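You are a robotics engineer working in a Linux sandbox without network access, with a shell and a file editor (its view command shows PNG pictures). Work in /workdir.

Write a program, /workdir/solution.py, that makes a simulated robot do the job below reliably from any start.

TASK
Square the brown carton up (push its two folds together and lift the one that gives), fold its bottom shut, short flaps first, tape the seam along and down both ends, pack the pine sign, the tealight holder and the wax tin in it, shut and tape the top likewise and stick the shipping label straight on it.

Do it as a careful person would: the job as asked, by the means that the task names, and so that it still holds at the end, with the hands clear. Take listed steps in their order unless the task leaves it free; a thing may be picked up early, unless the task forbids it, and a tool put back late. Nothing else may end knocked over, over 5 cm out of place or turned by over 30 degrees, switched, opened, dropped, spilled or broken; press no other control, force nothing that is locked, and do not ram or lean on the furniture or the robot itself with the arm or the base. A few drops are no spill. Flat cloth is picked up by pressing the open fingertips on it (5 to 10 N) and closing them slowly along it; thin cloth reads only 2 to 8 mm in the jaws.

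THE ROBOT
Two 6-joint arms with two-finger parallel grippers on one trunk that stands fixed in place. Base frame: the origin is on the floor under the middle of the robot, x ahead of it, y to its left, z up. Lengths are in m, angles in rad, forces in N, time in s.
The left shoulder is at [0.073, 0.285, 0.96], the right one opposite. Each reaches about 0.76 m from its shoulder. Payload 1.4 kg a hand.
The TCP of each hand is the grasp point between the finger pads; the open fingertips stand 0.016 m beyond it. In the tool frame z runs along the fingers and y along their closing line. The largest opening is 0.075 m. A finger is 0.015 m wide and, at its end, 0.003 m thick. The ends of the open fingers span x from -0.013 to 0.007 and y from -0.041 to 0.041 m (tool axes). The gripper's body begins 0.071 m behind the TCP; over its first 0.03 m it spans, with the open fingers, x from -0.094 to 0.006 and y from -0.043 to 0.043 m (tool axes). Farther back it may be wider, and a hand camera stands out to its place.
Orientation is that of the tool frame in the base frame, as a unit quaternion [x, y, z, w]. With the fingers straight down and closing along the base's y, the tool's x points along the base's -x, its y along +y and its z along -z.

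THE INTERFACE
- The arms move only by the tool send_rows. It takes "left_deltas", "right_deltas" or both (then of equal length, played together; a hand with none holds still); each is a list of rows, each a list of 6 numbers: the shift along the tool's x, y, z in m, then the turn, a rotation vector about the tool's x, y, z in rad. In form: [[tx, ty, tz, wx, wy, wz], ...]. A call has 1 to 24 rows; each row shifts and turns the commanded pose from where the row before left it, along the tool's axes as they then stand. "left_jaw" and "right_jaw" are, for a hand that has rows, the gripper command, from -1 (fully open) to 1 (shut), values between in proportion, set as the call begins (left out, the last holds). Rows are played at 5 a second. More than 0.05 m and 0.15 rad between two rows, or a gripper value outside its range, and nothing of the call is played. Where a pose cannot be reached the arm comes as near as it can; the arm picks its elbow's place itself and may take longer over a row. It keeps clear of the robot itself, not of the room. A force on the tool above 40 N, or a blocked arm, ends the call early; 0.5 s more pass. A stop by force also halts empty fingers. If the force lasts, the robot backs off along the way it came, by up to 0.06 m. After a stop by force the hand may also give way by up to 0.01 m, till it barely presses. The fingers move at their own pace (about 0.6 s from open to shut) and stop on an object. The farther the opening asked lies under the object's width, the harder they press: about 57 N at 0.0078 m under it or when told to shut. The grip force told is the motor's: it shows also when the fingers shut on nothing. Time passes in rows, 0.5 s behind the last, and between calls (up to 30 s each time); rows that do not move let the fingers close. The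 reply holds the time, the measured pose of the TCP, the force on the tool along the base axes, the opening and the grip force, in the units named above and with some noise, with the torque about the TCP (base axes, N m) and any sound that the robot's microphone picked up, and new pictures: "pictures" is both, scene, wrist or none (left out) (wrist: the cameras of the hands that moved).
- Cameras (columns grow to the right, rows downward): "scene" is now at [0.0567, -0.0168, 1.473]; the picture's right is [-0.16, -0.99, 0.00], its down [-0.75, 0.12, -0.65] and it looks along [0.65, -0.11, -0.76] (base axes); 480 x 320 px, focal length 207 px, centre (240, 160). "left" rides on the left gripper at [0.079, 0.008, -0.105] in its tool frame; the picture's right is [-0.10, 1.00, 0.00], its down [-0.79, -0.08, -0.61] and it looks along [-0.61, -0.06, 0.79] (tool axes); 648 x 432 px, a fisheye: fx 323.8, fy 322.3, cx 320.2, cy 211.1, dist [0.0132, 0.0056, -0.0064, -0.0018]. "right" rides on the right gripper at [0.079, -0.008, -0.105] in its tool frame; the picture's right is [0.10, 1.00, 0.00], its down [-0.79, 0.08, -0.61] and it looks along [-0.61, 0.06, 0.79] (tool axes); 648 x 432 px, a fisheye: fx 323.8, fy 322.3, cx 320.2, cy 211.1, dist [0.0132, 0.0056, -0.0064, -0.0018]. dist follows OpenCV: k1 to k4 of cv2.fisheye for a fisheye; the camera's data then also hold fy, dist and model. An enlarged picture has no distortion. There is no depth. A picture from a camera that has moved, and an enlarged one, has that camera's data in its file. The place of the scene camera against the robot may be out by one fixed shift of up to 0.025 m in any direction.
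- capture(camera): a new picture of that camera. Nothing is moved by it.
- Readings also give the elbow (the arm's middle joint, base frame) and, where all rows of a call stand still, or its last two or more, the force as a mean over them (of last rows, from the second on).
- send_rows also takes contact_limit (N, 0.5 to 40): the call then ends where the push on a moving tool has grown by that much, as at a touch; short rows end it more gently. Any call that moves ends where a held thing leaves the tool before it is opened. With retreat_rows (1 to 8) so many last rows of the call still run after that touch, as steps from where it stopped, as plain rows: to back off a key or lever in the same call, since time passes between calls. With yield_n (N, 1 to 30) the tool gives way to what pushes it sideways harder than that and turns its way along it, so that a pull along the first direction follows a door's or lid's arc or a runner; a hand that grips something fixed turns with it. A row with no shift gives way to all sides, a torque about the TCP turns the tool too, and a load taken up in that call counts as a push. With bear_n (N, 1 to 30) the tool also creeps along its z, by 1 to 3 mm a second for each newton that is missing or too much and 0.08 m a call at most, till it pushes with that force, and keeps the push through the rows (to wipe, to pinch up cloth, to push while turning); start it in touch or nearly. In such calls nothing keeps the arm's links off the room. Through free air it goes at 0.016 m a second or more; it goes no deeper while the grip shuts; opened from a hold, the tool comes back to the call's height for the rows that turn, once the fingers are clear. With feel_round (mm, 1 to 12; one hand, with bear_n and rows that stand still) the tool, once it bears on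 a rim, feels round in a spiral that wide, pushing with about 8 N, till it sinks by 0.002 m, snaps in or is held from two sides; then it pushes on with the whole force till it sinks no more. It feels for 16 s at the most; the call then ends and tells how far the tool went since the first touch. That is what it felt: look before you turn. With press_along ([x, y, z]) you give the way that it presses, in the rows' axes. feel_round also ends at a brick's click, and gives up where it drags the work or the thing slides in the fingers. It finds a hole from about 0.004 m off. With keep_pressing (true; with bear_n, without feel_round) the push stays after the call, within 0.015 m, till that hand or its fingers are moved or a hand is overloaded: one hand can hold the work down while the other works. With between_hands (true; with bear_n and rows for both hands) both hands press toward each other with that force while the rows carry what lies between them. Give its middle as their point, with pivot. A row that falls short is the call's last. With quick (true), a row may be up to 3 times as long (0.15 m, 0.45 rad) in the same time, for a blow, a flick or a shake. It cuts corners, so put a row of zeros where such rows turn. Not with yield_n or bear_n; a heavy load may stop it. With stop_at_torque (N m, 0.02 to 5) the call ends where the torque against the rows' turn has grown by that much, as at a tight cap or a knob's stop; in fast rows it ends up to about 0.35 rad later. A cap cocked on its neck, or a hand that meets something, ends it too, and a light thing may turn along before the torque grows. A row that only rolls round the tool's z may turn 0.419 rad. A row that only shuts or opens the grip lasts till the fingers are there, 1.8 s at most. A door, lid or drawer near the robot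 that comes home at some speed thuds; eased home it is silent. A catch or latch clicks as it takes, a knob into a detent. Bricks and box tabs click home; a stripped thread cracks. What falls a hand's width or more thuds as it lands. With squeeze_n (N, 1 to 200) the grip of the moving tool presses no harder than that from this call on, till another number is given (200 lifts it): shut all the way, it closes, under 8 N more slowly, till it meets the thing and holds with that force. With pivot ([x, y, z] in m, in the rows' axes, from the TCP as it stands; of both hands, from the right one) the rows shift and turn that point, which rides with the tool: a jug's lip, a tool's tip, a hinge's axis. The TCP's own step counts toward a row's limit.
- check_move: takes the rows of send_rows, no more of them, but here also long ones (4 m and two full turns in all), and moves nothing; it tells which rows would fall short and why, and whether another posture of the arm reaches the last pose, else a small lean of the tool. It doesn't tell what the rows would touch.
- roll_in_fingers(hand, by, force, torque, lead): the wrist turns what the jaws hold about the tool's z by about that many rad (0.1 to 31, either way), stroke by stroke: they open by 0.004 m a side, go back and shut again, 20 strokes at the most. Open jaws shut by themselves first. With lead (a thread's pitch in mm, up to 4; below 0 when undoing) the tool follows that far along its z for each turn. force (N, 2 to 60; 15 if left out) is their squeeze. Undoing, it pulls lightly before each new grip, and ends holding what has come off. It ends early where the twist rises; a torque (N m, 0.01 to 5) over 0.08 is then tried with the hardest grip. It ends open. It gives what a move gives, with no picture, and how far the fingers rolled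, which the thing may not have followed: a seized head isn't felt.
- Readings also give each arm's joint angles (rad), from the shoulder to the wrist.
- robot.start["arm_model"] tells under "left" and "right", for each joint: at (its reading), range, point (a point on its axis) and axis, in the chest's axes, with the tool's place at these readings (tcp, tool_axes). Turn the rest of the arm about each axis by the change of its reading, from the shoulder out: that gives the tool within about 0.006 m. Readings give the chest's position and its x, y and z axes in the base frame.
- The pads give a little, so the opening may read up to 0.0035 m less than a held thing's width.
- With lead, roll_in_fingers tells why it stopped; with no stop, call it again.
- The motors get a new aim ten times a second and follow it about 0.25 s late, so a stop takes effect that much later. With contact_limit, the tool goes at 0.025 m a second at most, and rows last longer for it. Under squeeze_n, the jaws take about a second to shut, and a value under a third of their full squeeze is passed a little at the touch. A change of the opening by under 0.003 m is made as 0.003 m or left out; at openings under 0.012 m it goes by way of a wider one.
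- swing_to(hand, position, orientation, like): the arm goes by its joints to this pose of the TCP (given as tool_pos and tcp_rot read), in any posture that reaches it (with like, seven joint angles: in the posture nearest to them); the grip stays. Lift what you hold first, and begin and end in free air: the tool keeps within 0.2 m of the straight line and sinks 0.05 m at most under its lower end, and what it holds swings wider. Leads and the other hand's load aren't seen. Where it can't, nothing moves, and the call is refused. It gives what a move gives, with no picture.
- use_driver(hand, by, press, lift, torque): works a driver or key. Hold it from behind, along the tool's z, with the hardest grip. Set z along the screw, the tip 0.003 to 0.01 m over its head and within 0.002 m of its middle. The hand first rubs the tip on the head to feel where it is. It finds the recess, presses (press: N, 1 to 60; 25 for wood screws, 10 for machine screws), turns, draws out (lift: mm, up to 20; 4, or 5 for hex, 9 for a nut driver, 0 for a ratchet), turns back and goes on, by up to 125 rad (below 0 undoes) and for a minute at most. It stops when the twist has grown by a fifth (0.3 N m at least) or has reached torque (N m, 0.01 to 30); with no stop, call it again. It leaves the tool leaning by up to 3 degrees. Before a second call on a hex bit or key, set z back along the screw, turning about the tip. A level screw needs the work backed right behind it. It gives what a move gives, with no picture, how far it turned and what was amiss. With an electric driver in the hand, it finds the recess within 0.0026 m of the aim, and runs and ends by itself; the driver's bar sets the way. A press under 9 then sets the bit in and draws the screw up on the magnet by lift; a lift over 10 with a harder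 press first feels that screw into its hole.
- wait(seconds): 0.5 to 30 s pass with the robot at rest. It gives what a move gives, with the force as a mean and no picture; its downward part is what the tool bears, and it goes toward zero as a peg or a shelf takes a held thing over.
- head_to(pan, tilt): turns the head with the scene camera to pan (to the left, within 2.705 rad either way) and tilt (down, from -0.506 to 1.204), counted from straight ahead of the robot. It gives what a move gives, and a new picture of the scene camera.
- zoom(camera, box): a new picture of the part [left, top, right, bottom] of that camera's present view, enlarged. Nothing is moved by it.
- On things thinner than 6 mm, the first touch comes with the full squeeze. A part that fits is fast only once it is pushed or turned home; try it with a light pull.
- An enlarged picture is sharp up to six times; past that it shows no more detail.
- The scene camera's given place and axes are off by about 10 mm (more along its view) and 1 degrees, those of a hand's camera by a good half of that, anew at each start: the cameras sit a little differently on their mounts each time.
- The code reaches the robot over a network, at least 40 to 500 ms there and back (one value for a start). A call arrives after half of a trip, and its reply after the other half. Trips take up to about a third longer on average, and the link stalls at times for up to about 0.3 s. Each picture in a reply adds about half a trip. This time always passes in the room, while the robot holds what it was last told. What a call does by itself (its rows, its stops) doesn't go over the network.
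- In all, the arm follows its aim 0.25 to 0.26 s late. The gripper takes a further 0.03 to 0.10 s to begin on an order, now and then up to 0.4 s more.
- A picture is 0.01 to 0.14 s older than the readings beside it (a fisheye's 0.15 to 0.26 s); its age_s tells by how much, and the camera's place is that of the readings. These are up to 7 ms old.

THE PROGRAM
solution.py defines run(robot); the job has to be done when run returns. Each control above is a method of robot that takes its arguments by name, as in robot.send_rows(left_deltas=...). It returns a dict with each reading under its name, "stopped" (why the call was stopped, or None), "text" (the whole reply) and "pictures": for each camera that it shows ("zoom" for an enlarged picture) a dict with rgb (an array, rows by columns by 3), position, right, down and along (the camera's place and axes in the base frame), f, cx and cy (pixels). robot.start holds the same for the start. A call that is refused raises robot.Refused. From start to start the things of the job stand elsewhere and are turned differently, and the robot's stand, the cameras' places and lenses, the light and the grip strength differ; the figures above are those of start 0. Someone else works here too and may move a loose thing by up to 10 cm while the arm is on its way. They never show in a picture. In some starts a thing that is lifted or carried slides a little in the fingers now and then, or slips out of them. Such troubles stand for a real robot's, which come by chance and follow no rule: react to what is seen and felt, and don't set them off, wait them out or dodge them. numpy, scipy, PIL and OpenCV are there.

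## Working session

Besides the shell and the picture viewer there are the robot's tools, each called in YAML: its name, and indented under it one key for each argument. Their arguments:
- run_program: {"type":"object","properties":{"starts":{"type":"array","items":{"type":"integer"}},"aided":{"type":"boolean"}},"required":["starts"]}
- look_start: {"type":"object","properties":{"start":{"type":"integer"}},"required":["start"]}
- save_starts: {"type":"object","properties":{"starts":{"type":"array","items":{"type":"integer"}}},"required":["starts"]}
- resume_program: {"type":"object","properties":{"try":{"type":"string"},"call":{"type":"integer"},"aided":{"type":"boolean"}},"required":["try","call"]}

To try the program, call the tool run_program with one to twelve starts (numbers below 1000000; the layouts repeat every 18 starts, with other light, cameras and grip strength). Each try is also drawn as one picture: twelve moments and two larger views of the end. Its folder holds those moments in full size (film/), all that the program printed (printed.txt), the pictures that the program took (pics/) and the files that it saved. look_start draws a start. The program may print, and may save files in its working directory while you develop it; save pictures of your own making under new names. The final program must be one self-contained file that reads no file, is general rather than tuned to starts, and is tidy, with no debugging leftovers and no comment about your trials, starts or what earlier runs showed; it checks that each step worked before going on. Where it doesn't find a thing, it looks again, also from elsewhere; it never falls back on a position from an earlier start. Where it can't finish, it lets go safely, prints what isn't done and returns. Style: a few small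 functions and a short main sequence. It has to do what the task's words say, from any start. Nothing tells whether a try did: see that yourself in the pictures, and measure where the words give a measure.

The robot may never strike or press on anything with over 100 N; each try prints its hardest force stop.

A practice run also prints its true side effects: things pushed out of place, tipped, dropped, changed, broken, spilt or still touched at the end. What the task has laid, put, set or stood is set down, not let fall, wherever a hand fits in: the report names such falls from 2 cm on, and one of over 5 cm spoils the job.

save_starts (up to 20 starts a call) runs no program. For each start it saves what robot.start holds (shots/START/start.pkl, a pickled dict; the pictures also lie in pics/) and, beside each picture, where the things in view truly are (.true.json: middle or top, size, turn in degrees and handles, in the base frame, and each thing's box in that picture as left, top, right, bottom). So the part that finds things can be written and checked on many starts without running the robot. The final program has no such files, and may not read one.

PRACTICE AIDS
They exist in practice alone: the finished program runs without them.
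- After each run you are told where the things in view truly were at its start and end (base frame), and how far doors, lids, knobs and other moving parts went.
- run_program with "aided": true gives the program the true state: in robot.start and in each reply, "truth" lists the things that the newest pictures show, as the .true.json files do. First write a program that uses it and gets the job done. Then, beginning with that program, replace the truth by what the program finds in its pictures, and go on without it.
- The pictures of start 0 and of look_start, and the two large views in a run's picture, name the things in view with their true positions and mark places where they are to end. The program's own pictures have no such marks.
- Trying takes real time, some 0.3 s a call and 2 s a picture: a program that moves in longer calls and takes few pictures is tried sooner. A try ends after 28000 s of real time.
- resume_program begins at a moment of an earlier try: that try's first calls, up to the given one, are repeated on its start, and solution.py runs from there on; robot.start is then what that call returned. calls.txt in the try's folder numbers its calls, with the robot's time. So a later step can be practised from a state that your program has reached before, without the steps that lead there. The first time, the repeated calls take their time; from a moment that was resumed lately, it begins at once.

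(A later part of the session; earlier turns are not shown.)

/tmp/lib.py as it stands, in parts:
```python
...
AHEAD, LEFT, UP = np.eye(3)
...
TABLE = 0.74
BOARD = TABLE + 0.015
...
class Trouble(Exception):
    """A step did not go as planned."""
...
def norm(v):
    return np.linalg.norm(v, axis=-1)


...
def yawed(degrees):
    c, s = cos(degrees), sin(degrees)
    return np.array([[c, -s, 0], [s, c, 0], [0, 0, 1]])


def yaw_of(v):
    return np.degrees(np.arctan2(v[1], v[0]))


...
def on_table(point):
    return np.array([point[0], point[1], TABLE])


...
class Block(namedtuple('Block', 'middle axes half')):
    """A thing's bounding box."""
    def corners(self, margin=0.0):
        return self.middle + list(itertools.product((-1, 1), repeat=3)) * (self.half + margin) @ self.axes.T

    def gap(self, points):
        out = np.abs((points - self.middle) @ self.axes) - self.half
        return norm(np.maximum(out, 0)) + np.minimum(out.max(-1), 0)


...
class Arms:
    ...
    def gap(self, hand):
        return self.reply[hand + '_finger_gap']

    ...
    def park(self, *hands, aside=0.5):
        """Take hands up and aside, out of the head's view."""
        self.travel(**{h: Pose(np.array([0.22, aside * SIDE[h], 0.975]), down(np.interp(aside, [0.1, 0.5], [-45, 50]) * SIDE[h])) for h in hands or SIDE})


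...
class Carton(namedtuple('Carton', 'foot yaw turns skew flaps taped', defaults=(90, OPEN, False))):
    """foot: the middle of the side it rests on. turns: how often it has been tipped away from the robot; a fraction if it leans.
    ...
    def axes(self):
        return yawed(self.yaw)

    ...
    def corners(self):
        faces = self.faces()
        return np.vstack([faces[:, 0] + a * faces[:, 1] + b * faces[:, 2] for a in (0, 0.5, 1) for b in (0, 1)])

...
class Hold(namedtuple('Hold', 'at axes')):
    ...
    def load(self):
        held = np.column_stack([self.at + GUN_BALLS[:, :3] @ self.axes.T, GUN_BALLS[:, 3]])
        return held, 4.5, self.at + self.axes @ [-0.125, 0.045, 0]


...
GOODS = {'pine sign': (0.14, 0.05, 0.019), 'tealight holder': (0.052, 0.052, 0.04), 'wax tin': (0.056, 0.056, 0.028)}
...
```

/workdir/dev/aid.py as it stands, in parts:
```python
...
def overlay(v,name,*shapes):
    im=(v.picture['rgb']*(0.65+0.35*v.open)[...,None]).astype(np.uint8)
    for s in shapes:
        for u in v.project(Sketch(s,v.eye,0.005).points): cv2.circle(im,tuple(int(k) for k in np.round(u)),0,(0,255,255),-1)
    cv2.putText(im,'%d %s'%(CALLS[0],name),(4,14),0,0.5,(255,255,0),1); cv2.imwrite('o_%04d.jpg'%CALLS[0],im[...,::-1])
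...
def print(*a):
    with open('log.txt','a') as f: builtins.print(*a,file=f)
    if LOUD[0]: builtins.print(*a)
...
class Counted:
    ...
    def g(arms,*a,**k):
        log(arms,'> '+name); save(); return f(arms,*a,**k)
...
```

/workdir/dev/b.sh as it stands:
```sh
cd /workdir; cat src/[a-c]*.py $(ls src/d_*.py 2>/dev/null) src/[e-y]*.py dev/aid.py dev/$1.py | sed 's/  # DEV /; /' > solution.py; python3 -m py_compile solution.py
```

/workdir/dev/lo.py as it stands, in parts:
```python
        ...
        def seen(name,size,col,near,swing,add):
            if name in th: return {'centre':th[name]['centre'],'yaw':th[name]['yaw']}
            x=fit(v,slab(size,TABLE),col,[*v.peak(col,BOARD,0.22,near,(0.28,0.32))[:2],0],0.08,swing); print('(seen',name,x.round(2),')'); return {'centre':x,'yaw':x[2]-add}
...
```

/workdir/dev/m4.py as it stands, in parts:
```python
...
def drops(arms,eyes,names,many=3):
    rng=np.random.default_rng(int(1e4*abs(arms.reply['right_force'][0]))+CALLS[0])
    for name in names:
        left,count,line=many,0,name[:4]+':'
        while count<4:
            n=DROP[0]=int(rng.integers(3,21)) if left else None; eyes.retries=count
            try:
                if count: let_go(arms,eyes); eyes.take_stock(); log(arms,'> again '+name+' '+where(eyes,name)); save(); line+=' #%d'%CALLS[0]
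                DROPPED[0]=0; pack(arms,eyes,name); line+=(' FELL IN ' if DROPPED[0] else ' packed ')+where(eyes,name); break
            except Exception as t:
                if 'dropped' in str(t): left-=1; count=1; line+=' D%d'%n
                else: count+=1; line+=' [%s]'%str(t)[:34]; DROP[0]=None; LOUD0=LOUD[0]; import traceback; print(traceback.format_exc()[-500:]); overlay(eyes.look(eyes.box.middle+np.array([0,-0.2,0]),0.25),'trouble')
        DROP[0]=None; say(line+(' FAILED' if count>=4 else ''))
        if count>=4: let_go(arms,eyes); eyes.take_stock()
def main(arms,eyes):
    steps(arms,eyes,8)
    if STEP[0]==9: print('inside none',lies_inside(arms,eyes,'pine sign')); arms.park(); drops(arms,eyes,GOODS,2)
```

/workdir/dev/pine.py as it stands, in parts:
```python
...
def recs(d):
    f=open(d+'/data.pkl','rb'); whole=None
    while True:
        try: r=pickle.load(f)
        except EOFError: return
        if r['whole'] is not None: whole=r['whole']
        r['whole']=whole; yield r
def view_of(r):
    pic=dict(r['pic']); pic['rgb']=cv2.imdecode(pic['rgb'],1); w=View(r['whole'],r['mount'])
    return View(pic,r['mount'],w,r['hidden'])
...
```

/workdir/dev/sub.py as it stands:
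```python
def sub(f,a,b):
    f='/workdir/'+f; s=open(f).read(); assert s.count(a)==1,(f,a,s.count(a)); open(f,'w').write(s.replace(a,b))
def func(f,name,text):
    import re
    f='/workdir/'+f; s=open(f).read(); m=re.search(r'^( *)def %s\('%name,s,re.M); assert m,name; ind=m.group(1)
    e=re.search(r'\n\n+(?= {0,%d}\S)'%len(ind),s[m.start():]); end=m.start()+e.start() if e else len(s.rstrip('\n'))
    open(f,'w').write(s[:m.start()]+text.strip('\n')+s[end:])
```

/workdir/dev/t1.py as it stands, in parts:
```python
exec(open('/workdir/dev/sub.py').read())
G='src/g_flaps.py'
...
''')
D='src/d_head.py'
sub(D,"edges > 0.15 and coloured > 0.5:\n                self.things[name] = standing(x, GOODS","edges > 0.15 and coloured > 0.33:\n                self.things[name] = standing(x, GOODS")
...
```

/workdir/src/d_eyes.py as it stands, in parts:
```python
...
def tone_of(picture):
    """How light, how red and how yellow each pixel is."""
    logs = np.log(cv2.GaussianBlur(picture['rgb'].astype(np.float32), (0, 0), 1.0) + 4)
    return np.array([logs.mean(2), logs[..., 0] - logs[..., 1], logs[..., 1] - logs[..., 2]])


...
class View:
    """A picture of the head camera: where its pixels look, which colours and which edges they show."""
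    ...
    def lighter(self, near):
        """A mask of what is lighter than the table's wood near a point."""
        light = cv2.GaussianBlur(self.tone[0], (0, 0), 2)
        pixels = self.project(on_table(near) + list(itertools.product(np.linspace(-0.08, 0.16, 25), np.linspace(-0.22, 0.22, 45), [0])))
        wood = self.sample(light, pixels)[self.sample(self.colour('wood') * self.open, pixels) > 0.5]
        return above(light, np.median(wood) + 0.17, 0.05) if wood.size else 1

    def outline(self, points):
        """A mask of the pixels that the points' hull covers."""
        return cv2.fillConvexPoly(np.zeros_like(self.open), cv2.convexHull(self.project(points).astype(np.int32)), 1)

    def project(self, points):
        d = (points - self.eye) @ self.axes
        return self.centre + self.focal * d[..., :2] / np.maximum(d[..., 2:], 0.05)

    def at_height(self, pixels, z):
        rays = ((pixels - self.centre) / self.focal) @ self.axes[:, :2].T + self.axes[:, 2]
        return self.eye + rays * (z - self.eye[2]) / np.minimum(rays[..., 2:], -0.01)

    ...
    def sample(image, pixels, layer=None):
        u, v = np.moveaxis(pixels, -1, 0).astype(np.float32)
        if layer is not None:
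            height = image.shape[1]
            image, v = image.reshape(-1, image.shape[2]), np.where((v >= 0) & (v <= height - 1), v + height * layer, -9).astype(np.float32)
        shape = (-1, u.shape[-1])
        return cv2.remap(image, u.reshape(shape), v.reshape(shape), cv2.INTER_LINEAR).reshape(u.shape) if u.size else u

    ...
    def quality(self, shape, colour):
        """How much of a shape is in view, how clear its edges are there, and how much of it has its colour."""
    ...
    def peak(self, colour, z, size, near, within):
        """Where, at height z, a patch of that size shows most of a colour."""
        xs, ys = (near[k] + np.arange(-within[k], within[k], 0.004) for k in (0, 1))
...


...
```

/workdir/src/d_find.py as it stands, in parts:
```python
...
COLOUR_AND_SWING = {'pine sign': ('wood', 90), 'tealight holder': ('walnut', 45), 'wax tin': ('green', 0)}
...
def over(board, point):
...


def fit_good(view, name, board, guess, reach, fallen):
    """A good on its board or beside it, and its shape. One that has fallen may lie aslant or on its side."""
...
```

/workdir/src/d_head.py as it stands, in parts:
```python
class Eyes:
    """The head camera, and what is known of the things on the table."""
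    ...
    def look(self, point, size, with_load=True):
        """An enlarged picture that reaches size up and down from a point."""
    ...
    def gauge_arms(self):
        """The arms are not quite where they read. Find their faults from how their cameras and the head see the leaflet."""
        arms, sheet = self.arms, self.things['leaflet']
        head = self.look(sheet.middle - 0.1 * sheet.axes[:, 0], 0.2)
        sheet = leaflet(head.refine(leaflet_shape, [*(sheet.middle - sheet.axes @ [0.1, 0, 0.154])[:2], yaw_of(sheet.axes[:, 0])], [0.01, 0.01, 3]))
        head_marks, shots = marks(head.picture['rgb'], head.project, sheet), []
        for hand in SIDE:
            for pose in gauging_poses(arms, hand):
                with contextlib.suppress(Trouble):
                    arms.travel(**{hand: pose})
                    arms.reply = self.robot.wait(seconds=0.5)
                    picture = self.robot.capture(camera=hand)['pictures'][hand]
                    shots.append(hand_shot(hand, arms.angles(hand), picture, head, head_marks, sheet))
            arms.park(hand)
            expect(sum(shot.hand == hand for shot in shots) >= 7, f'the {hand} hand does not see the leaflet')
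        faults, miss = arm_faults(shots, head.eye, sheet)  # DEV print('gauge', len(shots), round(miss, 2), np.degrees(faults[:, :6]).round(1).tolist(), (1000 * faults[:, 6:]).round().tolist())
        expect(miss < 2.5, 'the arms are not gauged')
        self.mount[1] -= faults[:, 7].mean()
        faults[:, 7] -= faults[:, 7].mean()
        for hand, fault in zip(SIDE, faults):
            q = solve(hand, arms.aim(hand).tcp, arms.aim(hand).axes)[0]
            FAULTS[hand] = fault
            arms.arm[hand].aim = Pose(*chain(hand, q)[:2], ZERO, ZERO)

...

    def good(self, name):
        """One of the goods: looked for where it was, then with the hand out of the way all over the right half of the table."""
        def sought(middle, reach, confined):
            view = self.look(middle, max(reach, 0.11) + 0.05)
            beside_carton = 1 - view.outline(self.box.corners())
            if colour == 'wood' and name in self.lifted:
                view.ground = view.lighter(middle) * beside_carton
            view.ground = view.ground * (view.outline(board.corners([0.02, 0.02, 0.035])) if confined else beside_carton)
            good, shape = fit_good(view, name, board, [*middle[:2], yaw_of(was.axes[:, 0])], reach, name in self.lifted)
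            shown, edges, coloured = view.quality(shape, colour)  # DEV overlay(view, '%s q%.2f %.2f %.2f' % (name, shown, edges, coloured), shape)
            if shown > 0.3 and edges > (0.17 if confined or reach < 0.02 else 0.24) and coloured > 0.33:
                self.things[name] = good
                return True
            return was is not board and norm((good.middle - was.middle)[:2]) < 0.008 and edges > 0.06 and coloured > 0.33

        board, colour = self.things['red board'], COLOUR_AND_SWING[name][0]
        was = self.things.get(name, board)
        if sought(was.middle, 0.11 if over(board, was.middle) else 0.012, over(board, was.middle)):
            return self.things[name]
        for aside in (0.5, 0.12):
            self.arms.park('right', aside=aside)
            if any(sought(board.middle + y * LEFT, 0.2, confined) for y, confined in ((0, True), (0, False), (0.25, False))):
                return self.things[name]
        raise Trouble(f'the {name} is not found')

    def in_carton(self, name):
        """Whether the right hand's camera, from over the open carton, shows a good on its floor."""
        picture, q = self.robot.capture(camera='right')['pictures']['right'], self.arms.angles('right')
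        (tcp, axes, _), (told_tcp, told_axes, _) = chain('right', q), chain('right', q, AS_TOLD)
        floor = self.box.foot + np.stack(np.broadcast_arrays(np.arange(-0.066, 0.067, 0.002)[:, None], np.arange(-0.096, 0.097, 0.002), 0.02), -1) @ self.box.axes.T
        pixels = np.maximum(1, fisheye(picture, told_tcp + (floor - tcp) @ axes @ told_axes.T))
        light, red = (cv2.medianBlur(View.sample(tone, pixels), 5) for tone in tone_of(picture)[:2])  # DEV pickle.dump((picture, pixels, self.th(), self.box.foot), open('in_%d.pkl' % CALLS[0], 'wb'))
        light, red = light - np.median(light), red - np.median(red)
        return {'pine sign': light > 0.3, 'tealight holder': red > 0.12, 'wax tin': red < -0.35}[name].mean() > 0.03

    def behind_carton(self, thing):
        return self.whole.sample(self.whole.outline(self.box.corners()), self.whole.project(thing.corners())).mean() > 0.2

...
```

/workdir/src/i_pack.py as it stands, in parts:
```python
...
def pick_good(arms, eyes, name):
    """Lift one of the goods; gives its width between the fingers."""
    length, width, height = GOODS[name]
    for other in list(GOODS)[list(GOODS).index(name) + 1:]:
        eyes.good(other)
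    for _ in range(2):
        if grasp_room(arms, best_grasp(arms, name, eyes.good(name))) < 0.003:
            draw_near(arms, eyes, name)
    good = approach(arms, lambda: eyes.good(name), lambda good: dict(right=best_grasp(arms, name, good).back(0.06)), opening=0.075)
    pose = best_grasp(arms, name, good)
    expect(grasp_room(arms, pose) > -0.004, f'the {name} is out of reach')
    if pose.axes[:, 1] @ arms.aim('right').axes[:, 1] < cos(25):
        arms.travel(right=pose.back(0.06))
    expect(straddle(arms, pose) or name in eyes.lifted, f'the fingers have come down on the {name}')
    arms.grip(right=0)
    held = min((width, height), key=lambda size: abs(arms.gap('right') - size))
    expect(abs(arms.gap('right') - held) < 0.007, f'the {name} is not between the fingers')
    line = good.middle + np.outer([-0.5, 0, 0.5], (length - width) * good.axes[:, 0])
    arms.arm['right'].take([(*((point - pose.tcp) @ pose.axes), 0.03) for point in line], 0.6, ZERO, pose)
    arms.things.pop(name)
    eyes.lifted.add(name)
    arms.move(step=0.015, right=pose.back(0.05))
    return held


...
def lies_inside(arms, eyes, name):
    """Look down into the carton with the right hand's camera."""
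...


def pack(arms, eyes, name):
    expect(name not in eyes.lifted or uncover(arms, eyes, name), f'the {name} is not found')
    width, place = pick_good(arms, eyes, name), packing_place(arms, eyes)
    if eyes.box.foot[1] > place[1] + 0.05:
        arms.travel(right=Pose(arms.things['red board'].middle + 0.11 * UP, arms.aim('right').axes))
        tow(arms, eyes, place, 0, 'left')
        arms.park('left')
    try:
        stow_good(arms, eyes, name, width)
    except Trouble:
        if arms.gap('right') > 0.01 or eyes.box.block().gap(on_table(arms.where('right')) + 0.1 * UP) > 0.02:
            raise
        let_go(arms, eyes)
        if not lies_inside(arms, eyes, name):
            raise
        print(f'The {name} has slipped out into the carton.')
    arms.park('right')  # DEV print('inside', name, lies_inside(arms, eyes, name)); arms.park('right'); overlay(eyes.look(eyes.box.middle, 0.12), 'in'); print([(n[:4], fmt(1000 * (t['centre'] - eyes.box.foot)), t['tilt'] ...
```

View /workdir/pics/a.png

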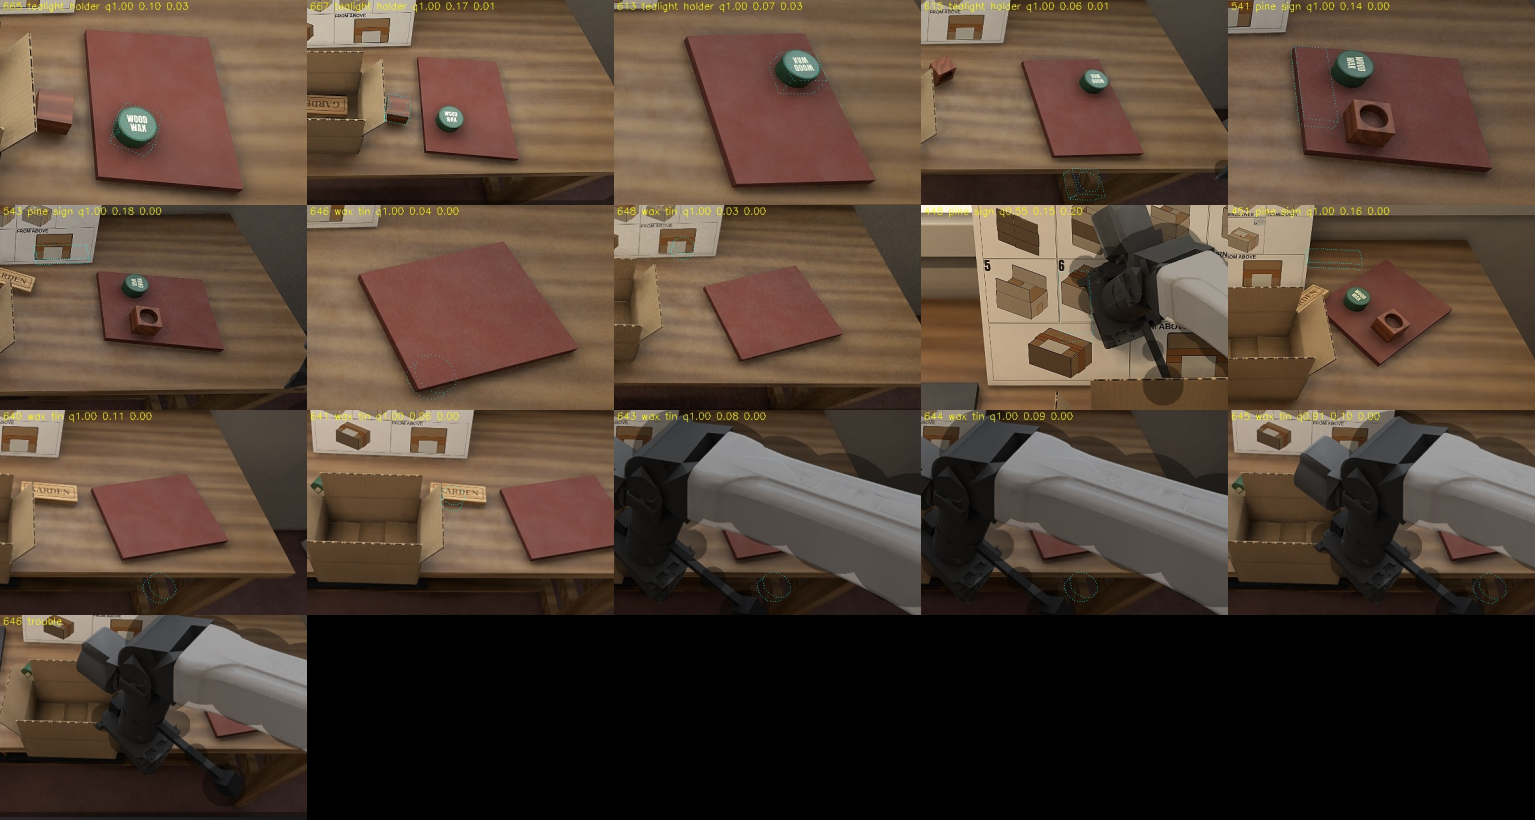

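```bash
cd /workdir; cat > /tmp/e4.py <<'EOF'
exec(open('/workdir/dev/sub.py').read())
func('src/d_head.py','good','''
    def good(self, name):
        """One of the goods: looked for where it was, then with the hand out of the way all over the right half of the table."""
        def sought(middle, reach, confined):
            view = self.look(middle, max(reach, 0.11) + 0.05)
            free = self.free_table(view)
            if colour == 'wood' and name in self.lifted:
                view.ground = view.lighter(middle) * free
            view.ground = view.ground * (view.outline(board.corners([0.02, 0.02, 0.035])) if confined else free)
            sure = confined or reach < 0.02
            if not sure:
                middle, reach = view.peak(colour, BOARD, 0.05, middle, (reach, reach)), 0.05
            good, shape = fit_good(view, name, board, [*middle[:2], yaw_of(was.axes[:, 0])], reach, name in self.lifted)
            shown, edges, coloured = view.quality(shape, colour)  # DEV overlay(view, '%s q%.2f %.2f %.2f' % (name, shown, edges, coloured), shape)
            if shown > 0.3 and edges > (0.17 if sure else 0.2) and coloured > 0.33:
                self.things[name] = good
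                return True
            return was is not board and norm((good.middle - was.middle)[:2]) < 0.008 and edges > 0.06 and coloured > 0.33

        board, colour = self.things['red board'], COLOUR_AND_SWING[name][0]
        was = self.things.get(name, board)
        if sought(was.middle, 0.11 if over(board, was.middle) else 0.012, over(board, was.middle)):
            return self.things[name]
        for aside in (0.5, 0.12):
            self.arms.park('right', aside=aside)
            if any(sought(board.middle + y * LEFT, 0.2, confined) for y, confined in ((0, True), (0, False), (0.25, False))):
                return self.things[name]
        raise Trouble(f'the {name} is not found')

    def free_table(self, view):
        """A mask of the table, as far as neither the carton nor the leaflet hides it."""
        front = min(self.things[name].corners()[:, 0].min() for name in ('red board', 'black board'))
        table = view.outline(np.array(list(itertools.product((front - 0.01, 0.75), (-0.8, 0.3), [TABLE]))))
        return table * (1 - view.outline(self.box.corners())) * (1 - view.outline(self.things['leaflet'].corners()))
''')
sub('src/d_head.py',"self.whole.project(thing.corners())).mean() > 0.2","self.whole.project(thing.corners(0.01))).mean() > 0.1")
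sub('src/i_pack.py','''        eyes.good(other)
''','''        with contextlib.suppress(Trouble):
            eyes.good(other)
''')
EOF
python3 /tmp/e4.py
cat > dev/tum2.py <<'EOF'
import sys,time; sys.argv,runs=sys.argv[:1],sys.argv[1:]
exec(open('/workdir/dev/pine.py').read().split("if __name__")[0])
from multiprocessing import Pool
class Done(Exception): pass
def job(d):
    out=[]; seen=set()
    for r in recs(d):
        if r['tag']!='sought' or r['call']<380 or r['pic']['f']>620: continue
        T={t['name']:t for t in r['truth'] or []}; v=None; board=Block(*r['things']['red board']); box=Carton(*r['box'])
        if r['pose']['right'][0][1]>-0.4: continue
        for name in GOODS:
            t=T.get(name)
            if not t: continue
            c=np.array(t['centre'])
            if c[2]<0.7 or (np.abs(c-box.foot)[:2]<[0.08,0.11]).all() or board.gap(on_table(c)+0.005*UP)<0: continue
            v=v or view_of(r); mid=v.at_height(np.array([240.,160]),TABLE+0.007); y=0.25 if mid[1]-board.middle[1]>0.12 else 0
            key=(name,*np.round(c*50),round(box.foot[1]*20),y); middle=board.middle+y*LEFT
            if key in seen or np.abs(c-middle)[:2].max()>0.2: continue
            seen.add(key); v.ground=1
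            e=Eyes.__new__(Eyes); e.things={k:Block(*b) for k,b in r['things'].items()}; e.box=box; colour=COLOUR_AND_SWING[name][0]
            free=e.free_table(v)
            if colour=='wood': v.ground=v.lighter(middle)*free
            v.ground=v.ground*free
            m=v.peak(colour,BOARD,0.05,middle,(0.2,0.2)); g,s=fit_good(v,name,board,[*m[:2],0],0.05,True); q=v.quality(s,colour)
            hid=v.sample(v.outline(box.corners()),v.project(true_corners(t))).mean(); ok=q[0]>0.3 and q[1]>0.2 and q[2]>0.33; err=1000*(g.middle-c)
            out.append((ok and norm(err)<14,'%s #%d %s at %s tilt %d y%.2f hid %.1f | %s err %s q %s'%(d[-3:],r['call'],name[:4],c[:2],t['tilt'],y,hid,'FOUND' if ok else 'no',err.round(),np.round(q,2))))
    return out
def true_corners(t): return Block(np.array(t['centre']),yawed(t['yaw']),np.array(GOODS[t['name']])/2).corners()
ds=[d for run in runs for d in sorted(glob.glob('/workdir/runs/%s*'%run))]
out=sum(Pool(2).map(job,ds),[])
print(len(out),'right',sum(o[0] for o in out))
for o in out:
    if not o[0] and float(o[1].split('hid ')[1][:3])<0.7 or 'FOUND' in o[1] and not o[0]: print(o[1])
EOF
time OMP_NUM_THREADS=1 python3 dev/tum2.py 249_start 247_start
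python3 - <<'EOF'
import sys
exec(open('/workdir/dev/pine.py').read().split("if __name__")[0])
R={}
for f in sorted(glob.glob('/workdir/runs/249*/in_*.pkl')):
    pic,px,th,foot=pickle.load(open(f,'rb')); px=px[:,18:-6]
    light,red,yel=(cv2.medianBlur(View.sample(t,px),5) for t in tone_of(pic)); red=red-np.median(red)
    ins=''.join(n[0] for n in GOODS if n in th and (np.abs(np.array(th[n]['centre'])-foot)[:2]<[0.075,0.105]).all())
    hp=light-cv2.GaussianBlur(light,(0,0),12)
    R.setdefault(ins,[]).append((np.percentile(hp,96),np.percentile(red,97),np.percentile(red,2)))
for k,v in R.items(): print(k,np.min(v,0),np.max(v,0))
EOF
```

```text
101 right 46
397 #419 pine at [ 0.56 -0.22] tilt 21 y0.25 hid 0.5 | no err [-209. -160.   11.] q [0.96 0.16 0.98]
397 #498 pine at [ 0.56 -0.22] tilt 21 y0.25 hid 0.0 | no err [-105.   13.   -9.] q [1.   0.1  0.89]
397 #545 pine at [ 0.55 -0.23] tilt 19 y0.00 hid 0.0 | no err [-150.  -21.   14.] q [1.   0.1  0.97]
397 #634 teal at [ 0.38 -0.3 ] tilt 180 y0.25 hid 0.1 | no err [ 1. -5.  0.] q [1.   0.19 0.48]
397 #716 teal at [ 0.49 -0.26] tilt 180 y0.00 hid 0.6 | no err [-53. -29.   0.] q [1.   0.   0.13]
397 #745 teal at [ 0.49 -0.26] tilt 180 y0.25 hid 0.6 | no err [ 2. -5.  0.] q [1.   0.01 0.16]
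398 #617 teal at [ 0.54 -0.17] tilt 90 y0.25 hid 0.0 | no err [-2.  6.  1.] q [1.   0.19 0.84]
398 #791 wax  at [ 0.48 -0.27] tilt 0 y0.25 hid 0.5 | no err [-2.  6.  0.] q [1.   0.03 0.09]
400 #498 pine at [ 0.63 -0.16] tilt 38 y0.25 hid 0.5 | no err [-311. -209.  -42.] q [1.   0.2  0.03]
400 #523 pine at [ 0.63 -0.16] tilt 38 y0.25 hid 0.2 | no err [-125.  -72.  -42.] q [1.   0.12 0.01]
401 #413 pine at [ 0.42 -0.27] tilt 18 y0.00 hid 0.5 | FOUND err [ 10. -18.  10.] q [1.   0.22 0.53]
401 #421 pine at [ 0.42 -0.27] tilt 18 y0.25 hid 0.5 | FOUND err [  9. -18.   9.] q [1.   0.21 0.71]
401 #541 pine at [ 0.42 -0.26] tilt 18 y0.00 hid 0.5 | no err [  19. -316.   -8.] q [1.   0.12 0.02]
402 #465 teal at [ 0.46 -0.28] tilt 0 y0.00 hid 0.5 | no err [ 79. -35.   0.] q [1.   0.02 0.07]
402 #467 pine at [ 0.56 -0.2 ] tilt 0 y0.25 hid 1.0 | FOUND err [  94. -158.   17.] q [1.   0.22 0.98]
402 #467 teal at [ 0.46 -0.28] tilt 0 y0.25 hid 0.5 | no err [-1.  3.  0.] q [1.   0.07 0.14]
402 #641 pine at [ 0.56 -0.2 ] tilt 0 y0.25 hid 0.5 | FOUND err [ -3. -26.   0.] q [1.   0.2  0.55]
402 #684 pine at [ 0.56 -0.2 ] tilt 0 y0.25 hid 0.5 | FOUND err [ -2. -20.   0.] q [1.   0.22 0.62]
403 #545 pine at [ 0.6  -0.14] tilt 0 y0.25 hid 0.4 | no err [0. 4. 0.] q [1.   0.18 0.35]
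403 #565 pine at [ 0.6  -0.14] tilt 0 y0.25 hid 0.2 | no err [0. 4. 0.] q [1.   0.18 0.35]
403 #777 wax  at [ 0.51 -0.26] tilt 0 y0.25 hid 0.6 | no err [ 49. -63.   0.] q [1.   0.02 0.  ]
404 #495 teal at [ 0.54 -0.21] tilt 90 y0.00 hid 0.0 | no err [ 3.  7. -4.] q [1.   0.2  0.96]
407 #644 teal at [ 0.4  -0.17] tilt 180 y0.00 hid 0.1 | no err [1. 1. 0.] q [1.   0.14 0.27]
407 #646 teal at [ 0.4  -0.17] tilt 180 y0.25 hid 0.1 | no err [1. 0. 0.] q [1.   0.16 0.27]
378 #432 pine at [ 0.56 -0.28] tilt 0 y0.25 hid 0.5 | no err [-1. -6.  0.] q [1.   0.19 0.44]
380 #712 wax  at [ 0.53 -0.3 ] tilt 180 y0.00 hid 0.2 | no err [-1.  6.  0.] q [1.   0.17 0.66]
380 #714 wax  at [ 0.53 -0.3 ] tilt 180 y0.25 hid 0.2 | no err [0. 5. 0.] q [1.   0.18 0.68]
384 #460 pine at [ 0.55 -0.26] tilt 0 y0.00 hid 0.5 | no err [ -9. -93.  15.] q [1.   0.09 0.04]
384 #462 pine at [ 0.55 -0.26] tilt 0 y0.25 hid 0.5 | no err [  64. -104.    0.] q [1.   0.14 0.85]
385 #585 wax  at [ 0.55 -0.25] tilt 0 y0.25 hid 0.6 | no err [ 0. -4.  0.] q [1.   0.02 0.04]
387 #408 pine at [ 0.56 -0.28] tilt 0 y0.00 hid 0.5 | no err [ -6. -85.   0.] q [1.   0.1  0.19]
387 #410 pine at [ 0.56 -0.28] tilt 0 y0.25 hid 0.5 | no err [-234.   51.    0.] q [1.   0.09 0.37]
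392 #518 teal at [ 0.47 -0.29] tilt 90 y0.00 hid 0.4 | no err [-5. -4. 10.] q [1.   0.16 0.35]
392 #520 teal at [ 0.47 -0.29] tilt 90 y0.25 hid 0.4 | no err [-2. -4.  8.] q [1.   0.15 0.32]
395 #466 pine at [ 0.47 -0.3 ] tilt 0 y0.00 hid 0.3 | no err [-23.   1.  18.] q [1.   0.19 0.74]
395 #468 pine at [ 0.47 -0.3 ] tilt 0 y0.25 hid 0.2 | no err [-248.  -21.    0.] q [1.   0.18 0.34]
 [ 0.11  0.05 -0.07] [ 0.15  0.09 -0.04]
t [ 0.25  0.27 -0.11] [ 0.29  0.34 -0.08]
tw [ 0.29  0.28 -0.63] [ 0.52  0.32 -0.54]
p [ 0.21  0.04 -0.07] [ 0.32  0.12 -0.05]
pw [ 0.3   0.11 -0.6 ] [ 0.41  0.13 -0.52]
pt [ 0.33  0.24 -0.09] [ 0.38  0.32 -0.08]
ptw [ 0.32  0.25 -0.38] [ 0.32  0.25 -0.38]
real	0m55.163s
user	1m24.796s
sys	0m13.068s
```

```bash
cd /workdir; cat > /tmp/e5.py <<'EOF'
exec(open('/workdir/dev/sub.py').read())
func('src/d_head.py','good','''
    def good(self, name):
        """One of the goods: looked for where it was, then with the hand out of the way all over the right half of the table."""
        def masked(view, middle, confined):
            free = self.free_table(view)
            if colour == 'wood' and name in self.lifted:
                view.ground = view.lighter(middle) * free
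            view.ground = view.ground * (view.outline(board.corners([0.02, 0.02, 0.035])) if confined else free)
            return view

        def sought(middle, reach, confined, clear=0.17):
            view = masked(self.look(middle, max(reach, 0.11) + 0.05), middle, confined)
            good, shape = fit_good(view, name, board, [*middle[:2], yaw_of(was.axes[:, 0])], reach, name in self.lifted)
            shown, edges, coloured = view.quality(shape, colour)  # DEV overlay(view, '%s q%.2f %.2f %.2f' % (name, shown, edges, coloured), shape)
            if shown > 0.3 and edges > clear and coloured > 0.33:
                self.things[name] = good
                return True
            return was is not board and norm((good.middle - was.middle)[:2]) < 0.008 and edges > 0.06 and coloured > 0.33

        def sought_widely(middle):
            view = masked(self.look(middle, 0.25), middle, False)
            places = view.peak(colour, BOARD, 0.05, middle, (0.2, 0.2)), fit_good(view, name, board, [*middle[:2], 0], 0.2, False)[0].middle
            return any(sought(place, 0.05, False, 0.21) for place in places)

        board, colour = self.things['red board'], COLOUR_AND_SWING[name][0]
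        was = self.things.get(name, board)
        if sought(was.middle, 0.11 if over(board, was.middle) else 0.012, over(board, was.middle)):
            return self.things[name]
        for aside in (0.5, 0.12):
            self.arms.park('right', aside=aside)
            if sought(board.middle, 0.2, True) or any(sought_widely(board.middle + y * LEFT) for y in (0, 0.25)):
                return self.things[name]
        raise Trouble(f'the {name} is not found')
''')
sub('src/d_head.py',"(front - 0.01, 0.75)","(front - 0.01, 0.68)")
sub('src/d_head.py',"np.arange(-0.096, 0.097, 0.002), 0.02)","np.arange(-0.06, 0.085, 0.002), 0.02)")
sub('src/d_head.py','''        light, red = light - np.median(light), red - np.median(red)
        return {'pine sign': light > 0.3, 'tealight holder': red > 0.12, 'wax tin': red < -0.35}[name].mean() > 0.03
''','''        light, red = light - cv2.GaussianBlur(light, (0, 0), 12), red - np.median(red)
        return {'pine sign': light > 0.19, 'tealight holder': red > 0.18, 'wax tin': red < -0.2}[name].mean() > 0.033
''')
sub('src/i_pack.py',"print('inside', name, lies_inside(arms, eyes, name)); arms.park('right'); ","")
EOF
python3 /tmp/e5.py
python3 - <<'EOF'
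import sys
exec(open('/workdir/dev/pine.py').read().split("if __name__")[0])
R={}
for f in sorted(glob.glob('/workdir/runs/249*/in_*.pkl')):
    pic,px,th,foot=pickle.load(open(f,'rb')); px=px[:,18:-6]
    light,red,yel=(cv2.medianBlur(View.sample(t,px),5) for t in tone_of(pic)); red=red-np.median(red)
    ins=''.join(n[0] for n in GOODS if n in th and (np.abs(np.array(th[n]['centre'])-foot)[:2]<[0.075,0.105]).all())
    hp=light-cv2.GaussianBlur(light,(0,0),12)
    R.setdefault(ins,[]).append(((hp>0.19).mean(),(red>0.18).mean(),(red<-0.2).mean()))
for k,v in R.items(): print(k,100*np.min(v,0),100*np.max(v,0))
EOF
grep -n "def tow" -A32 src/f_turn.py
```

```text
 [0. 0. 0.] [0. 0. 0.]
t [11.86 12.43  0.  ] [16.38 19.69  0.  ]
tw [15.6  14.76 10.1 ] [22.06 19.18 16.36]
p [5.25 0.   0.  ] [11.04  0.1   0.  ]
pw [ 9.63  0.02 13.7 ] [13.9   0.55 18.03]
pt [10.33 10.67  0.  ] [17.58 20.67  0.  ]
ptw [13.94 11.45  2.68] [13.94 11.45  2.68]
```

```bash
cd /workdir; python3 - <<'EOF'
exec(open('/workdir/dev/sub.py').read())
sub('src/d_head.py',"[name].mean() > 0.033","[name].mean() > 0.02")
sub('dev/m4.py',"rng.integers(3,21)","rng.integers(3,17)")
sub('dev/m4.py',"print('inside none',lies_inside(arms,eyes,'pine sign')); arms.park(); ","")
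EOF
sh dev/b.sh m4; python3 -m pyflakes solution.py 2>/dev/null | head -5; python3 -c "
import ast;ast.parse(open('/workdir/solution.py').read())"
```

```text
(no output)
```

run_program:
  starts: [408,409,410,411,412,413,415,416,419,421,424,425]
  aided: true

```text
start 408: the program ran to its end; ended at 1412 s after 714 calls; force stops 0; side effects: none; picture: runs/250_start408/film.png
truly, at the start (base frame, m): pine sign middle [0.435, -0.473, 0.764], turned 84.0 degrees; brown carton inside top [0.381, -0.047, 0.818], turned -86.0 degrees; tealight holder middle [0.561, -0.439, 0.775], turned 78.0 degrees; wax tin middle [0.548, -0.537, 0.769], turned 82.0 degrees; shipping label middle [0.562, 0.39, 0.83], turned -100.0 degrees; brown carton left bottom flap middle [0.338, -0.02, 0.748], turned to 0.0 degrees (shut 90.0, open 0.0); brown carton front bottom flap middle [0.337, -0.051, 0.742], turned to 0.0 degrees (shut 90.0, open 0.0); brown carton left wall middle [0.423, -0.014, 0.748], turned to 2.0 degrees (shut 90.0, open 0.0); brown carton left top flap middle [0.508, -0.008, 0.748], turned to 0.0 degrees (shut 90.0, open 0.0); brown carton back bottom flap middle [0.347, -0.2, 0.751], turned to 0.0 degrees (shut 90.0, open 0.0); brown carton front top flap middle [0.514, -0.038, 0.742], turned to 0.0 degrees (shut 90.0, open 0.0); brown carton back wall middle [0.436, -0.194, 0.751], turned to 178.0 degrees (shut 90.0, open 0.0); red tape gun middle [0.468, 0.264, 0.784], turned -10.0 degrees; brown carton right bottom flap middle [0.353, -0.23, 0.744], turned to -0.0 degrees (shut 90.0, open 0.0); red work board middle [0.505, -0.482, 0.747], turned 82.0 degrees; brown carton back top flap middle [0.525, -0.187, 0.751], turned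 to 0.0 degrees (shut 90.0, open 0.0)
truly, at the end (base frame, m): brown carton middle [0.454, -0.073, 0.792], turned -90.0 degrees; pine sign middle [0.411, -0.075, 0.757], turned -90.0 degrees; brown carton inside top [0.377, -0.073, 0.748], turned -90.0 degrees; tealight holder middle [0.342, -0.081, 0.764], turned -90.0 degrees; wax tin middle [0.41, -0.08, 0.78], turned -45.0 degrees; red tape gun middle [0.389, 0.463, 0.784], turned -69.0 degrees; brown carton right top flap middle [0.379, -0.201, 0.873], turned to -27.3 degrees (shut 90.0, open 0.0); red work board middle [0.506, -0.481, 0.747], turned 82.0 degrees; black work board middle [0.486, 0.33, 0.747], turned -100.0 degrees; brown carton right wall middle [0.378, -0.183, 0.793], turned to 87.6 degrees (shut 90.0, open 0.0); label feeder middle [0.587, 0.386, 0.792], turned -100.0 degrees; brown carton back top flap middle [0.302, -0.08, 0.882], turned to 1.1 degrees (shut 90.0, open 0.0)
truly, parts that move: brown carton left bottom flap turns from 90 (shut) to 0 (open) degrees: 0 at the start, -44.7 to 172 on the way, 89.9 at the end; brown carton front bottom flap turns from 90 (shut) to 0 (open) degrees: 0 at the start, -1.5 to 90.5 on the way, 90.2 at the end; brown carton left wall turns from 90 (shut) to 0 (open) degrees: 2 at the start, 2 to 135 on the way, 87.6 at the end; brown carton left top flap turns from 90 (shut) to 0 (open) degrees: 0 at the start, -69.9 to 0 on the way, -27 at the end; brown carton back bottom flap turns from 90 (shut) to 0 (open) degrees: 0 at the start, -8.7 to 90.5 on the way, 89.7 at the end; brown carton front top flap turns from 90 (shut) to 0 (open) degrees: 0 at the start, -2.7 to 3.4 on the way, -1.2 at the end; brown carton back wall turns from 90 (shut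) to 0 (open) degrees: 178 at the start, 45 to 178 on the way, 92.4 at the end; brown carton right bottom flap turns from 90 (shut) to 0 (open) degrees: -0 at the start, -43.9 to 172 on the way, 89.9 at the end
DONE to step 8 #379
pine: D12 #405 D12 #438 packed (33 3 17) tilt 0
teal: D12 #526 D5 #593 packed (-30 0 24) tilt 1
wax : D7 #664 D6 #689 packed (33 -2 40) tilt 0

start 409: the program ran to its end; ended at 1955 s after 965 calls; force stops 0; side effects: none; picture: runs/250_start409/film.png
truly, at the start (base frame, m): pine sign middle [0.572, -0.465, 0.764], turned -73.0 degrees; brown carton inside top [0.408, 0.0, 0.818], turned -80.0 degrees; tealight holder middle [0.469, -0.545, 0.775], turned -79.0 degrees; wax tin middle [0.443, -0.451, 0.769], turned -75.0 degrees; shipping label middle [0.629, 0.383, 0.83], turned -92.0 degrees; brown carton left bottom flap middle [0.363, 0.023, 0.748], turned to 0.0 degrees (shut 90.0, open 0.0); brown carton front bottom flap middle [0.365, -0.007, 0.742], turned to 0.0 degrees (shut 90.0, open 0.0); brown carton left wall middle [0.447, 0.038, 0.748], turned to 2.0 degrees (shut 90.0, open 0.0); brown carton back bottom flap middle [0.391, -0.155, 0.751], turned to 0.0 degrees (shut 90.0, open 0.0); brown carton left top flap middle [0.531, 0.052, 0.748], turned to 0.0 degrees (shut 90.0, open 0.0); brown carton right bottom flap middle [0.4, -0.184, 0.744], turned to -0.0 degrees (shut 90.0, open 0.0); brown carton front top flap middle [0.54, 0.023, 0.742], turned to 0.0 degrees (shut 90.0, open 0.0); brown carton back wall middle [0.478, -0.14, 0.751], turned to 178.0 degrees (shut 90.0, open 0.0); red work board middle [0.504, -0.484, 0.747], turned -75.0 degrees; brown carton back top flap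 middle [0.566, -0.124, 0.751], turned to 0.0 degrees (shut 90.0, open 0.0); red tape gun middle [0.553, 0.245, 0.784], turned -2.0 degrees
truly, at the end (base frame, m): brown carton middle [0.474, -0.078, 0.792], turned -90.0 degrees; pine sign middle [0.429, -0.081, 0.757], turned 89.0 degrees; brown carton inside top [0.397, -0.078, 0.748], turned -90.0 degrees; tealight holder middle [0.357, -0.078, 0.764], turned 90.0 degrees; wax tin middle [0.427, -0.08, 0.78], turned 112.0 degrees; red tape gun middle [0.471, 0.437, 0.784], turned -79.0 degrees; brown carton right top flap middle [0.397, -0.203, 0.873], turned to -27.7 degrees (shut 90.0, open 0.0); red work board middle [0.504, -0.483, 0.747], turned -75.0 degrees; brown carton right wall middle [0.396, -0.186, 0.793], turned to 89.4 degrees (shut 90.0, open 0.0); brown carton back top flap middle [0.321, -0.079, 0.882], turned to 1.0 degrees (shut 90.0, open 0.0)
truly, parts that move: brown carton left bottom flap turns from 90 (shut) to 0 (open) degrees: 0 at the start, -44.7 to 172 on the way, 89.9 at the end; brown carton front bottom flap turns from 90 (shut) to 0 (open) degrees: 0 at the start, -0.4 to 90.9 on the way, 90.2 at the end; brown carton left wall turns from 90 (shut) to 0 (open) degrees: 2 at the start, 2 to 135 on the way, 89.4 at the end; brown carton back bottom flap turns from 90 (shut) to 0 (open) degrees: 0 at the start, -14.9 to 90.8 on the way, 89.8 at the end; brown carton left top flap turns from 90 (shut) to 0 (open) degrees: 0 at the start, -69.5 to 0.2 on the way, -26.8 at the end; brown carton right bottom flap turns from 90 (shut) to 0 (open) degrees: -0 at the start, -44.3 to 172 on the way, 89.9 at the end; brown carton front top flap turns from 90 (shut) to 0 (open) degrees: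 0 at the start, -3.5 to 10.8 on the way, -1.2 at the end; brown carton back wall turns from 90 (shut) to 0 (open) degrees: 178 at the start, 45 to 178 on the way, 90.6 at the end
#285 T square_up: the carton is not square
DONE to step 8 #587
pine: D13 #613 D7 #660 packed (32 -4 17) tilt 0
teal: D14 #731 D7 #759 packed (-27 0 30) tilt 90
wax : D9 #874 D11 #899 packed (29 -2 40) tilt 0

start 410: the program ran to its end; ended at 1039 s after 597 calls; force stops 0; side effects: order sign was dropped, not set down; pine sign was let fall 28 cm into its place; picture: runs/250_start410/film.png
truly, at the start (base frame, m): pine sign middle [0.267, -0.421, 0.764], turned 57.0 degrees; brown carton inside top [0.285, -0.005, 0.818], turned -90.0 degrees; tealight holder middle [0.394, -0.45, 0.775], turned 51.0 degrees; wax tin middle [0.337, -0.53, 0.769], turned 55.0 degrees; shipping label middle [0.405, 0.357, 0.83], turned -90.0 degrees; brown carton left bottom flap middle [0.245, 0.025, 0.748], turned to 0.0 degrees (shut 90.0, open 0.0); brown carton left wall middle [0.33, 0.025, 0.748], turned to 2.0 degrees (shut 90.0, open 0.0); brown carton front bottom flap middle [0.241, -0.005, 0.742], turned to 0.0 degrees (shut 90.0, open 0.0); brown carton right wall middle [0.33, -0.185, 0.744], turned to 2.0 degrees (shut 90.0, open 0.0); brown carton left top flap middle [0.415, 0.025, 0.748], turned to 0.0 degrees (shut 90.0, open 0.0); red tape gun middle [0.334, 0.217, 0.784], turned 0.0 degrees; red work board middle [0.324, -0.462, 0.747], turned 55.0 degrees; brown carton right bottom flap middle [0.245, -0.185, 0.744], turned to -0.0 degrees (shut 90.0, open 0.0); brown carton back wall middle [0.33, -0.155, 0.751], turned to 178.0 degrees (shut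 90.0, open 0.0); brown carton front top flap middle [0.419, -0.005, 0.742], turned to 0.0 degrees (shut 90.0, open 0.0); brown carton back bottom flap middle [0.241, -0.155, 0.751], turned to 0.0 degrees (shut 90.0, open 0.0)
truly, at the end (base frame, m): brown carton middle [0.426, -0.079, 0.792], turned -91.0 degrees; pine sign middle [0.386, -0.062, 0.757], turned 98.0 degrees; tealight holder middle [0.326, -0.075, 0.77], turned -82.0 degrees; wax tin middle [0.389, -0.072, 0.78], turned -150.0 degrees; shipping label middle [0.405, 0.357, 0.83], turned -90.0 degrees; red work board middle [0.325, -0.463, 0.747], turned 55.0 degrees; red tape gun middle [0.269, 0.333, 0.784], turned -94.0 degrees; label feeder middle [0.431, 0.357, 0.792], turned -90.0 degrees; brown carton right top flap middle [0.348, -0.2, 0.873], turned to -28.1 degrees (shut 90.0, open 0.0); black work board middle [0.34, 0.285, 0.747], turned -90.0 degrees; brown carton right wall middle [0.348, -0.182, 0.793], turned to 92.3 degrees (shut 90.0, open 0.0); brown carton back top flap middle [0.274, -0.071, 0.882], turned to 1.1 degrees (shut 90.0, open 0.0); brown carton right bottom flap middle [0.35, -0.143, 0.746], turned to 89.9 degrees (shut 90.0, open 0.0)
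truly, parts that move: brown carton left bottom flap turns from 90 (shut) to 0 (open) degrees: 0 at the start, -43.8 to 172 on the way, 89.9 at the end; brown carton left wall turns from 90 (shut) to 0 (open) degrees: 2 at the start, 2 to 135 on the way, 92.3 at the end; brown carton front bottom flap turns from 90 (shut) to 0 (open) degrees: 0 at the start, -0.8 to 90.5 on the way, 90.2 at the end; brown carton right wall turns from 90 (shut) to 0 (open) degrees: 2 at the start, 2 to 135 on the way, 92.3 at the end; brown carton left top flap turns from 90 (shut) to 0 (open) degrees: 0 at the start, -69.6 to 0.4 on the way, -26.5 at the end; brown carton right bottom flap turns from 90 (shut) to 0 (open) degrees: -0 at the start, -44.4 to 172 on the way, 89.9 at the end; brown carton back wall turns from 90 (shut) to 0 (open) degrees: 178 at the start, 45 to 178 on the way, 87.7 at the end; brown carton front top flap turns from 90 (shut) to 0 (open) degrees: 0 at the start, -2.9 to 5.1 on the way, -2.4 at the end
DONE to step 8 #362
pine: FELL IN (20 13 17) tilt 180
teal: D15 #417 D12 #483 packed (-25 1 30) tilt 90
wax : D5 #547 D6 #572 packed (41 3 40) tilt 0

start 411: the program ran to its end; ended at 1270 s after 727 calls; force stops 0; side effects: none; picture: runs/250_start411/film.png
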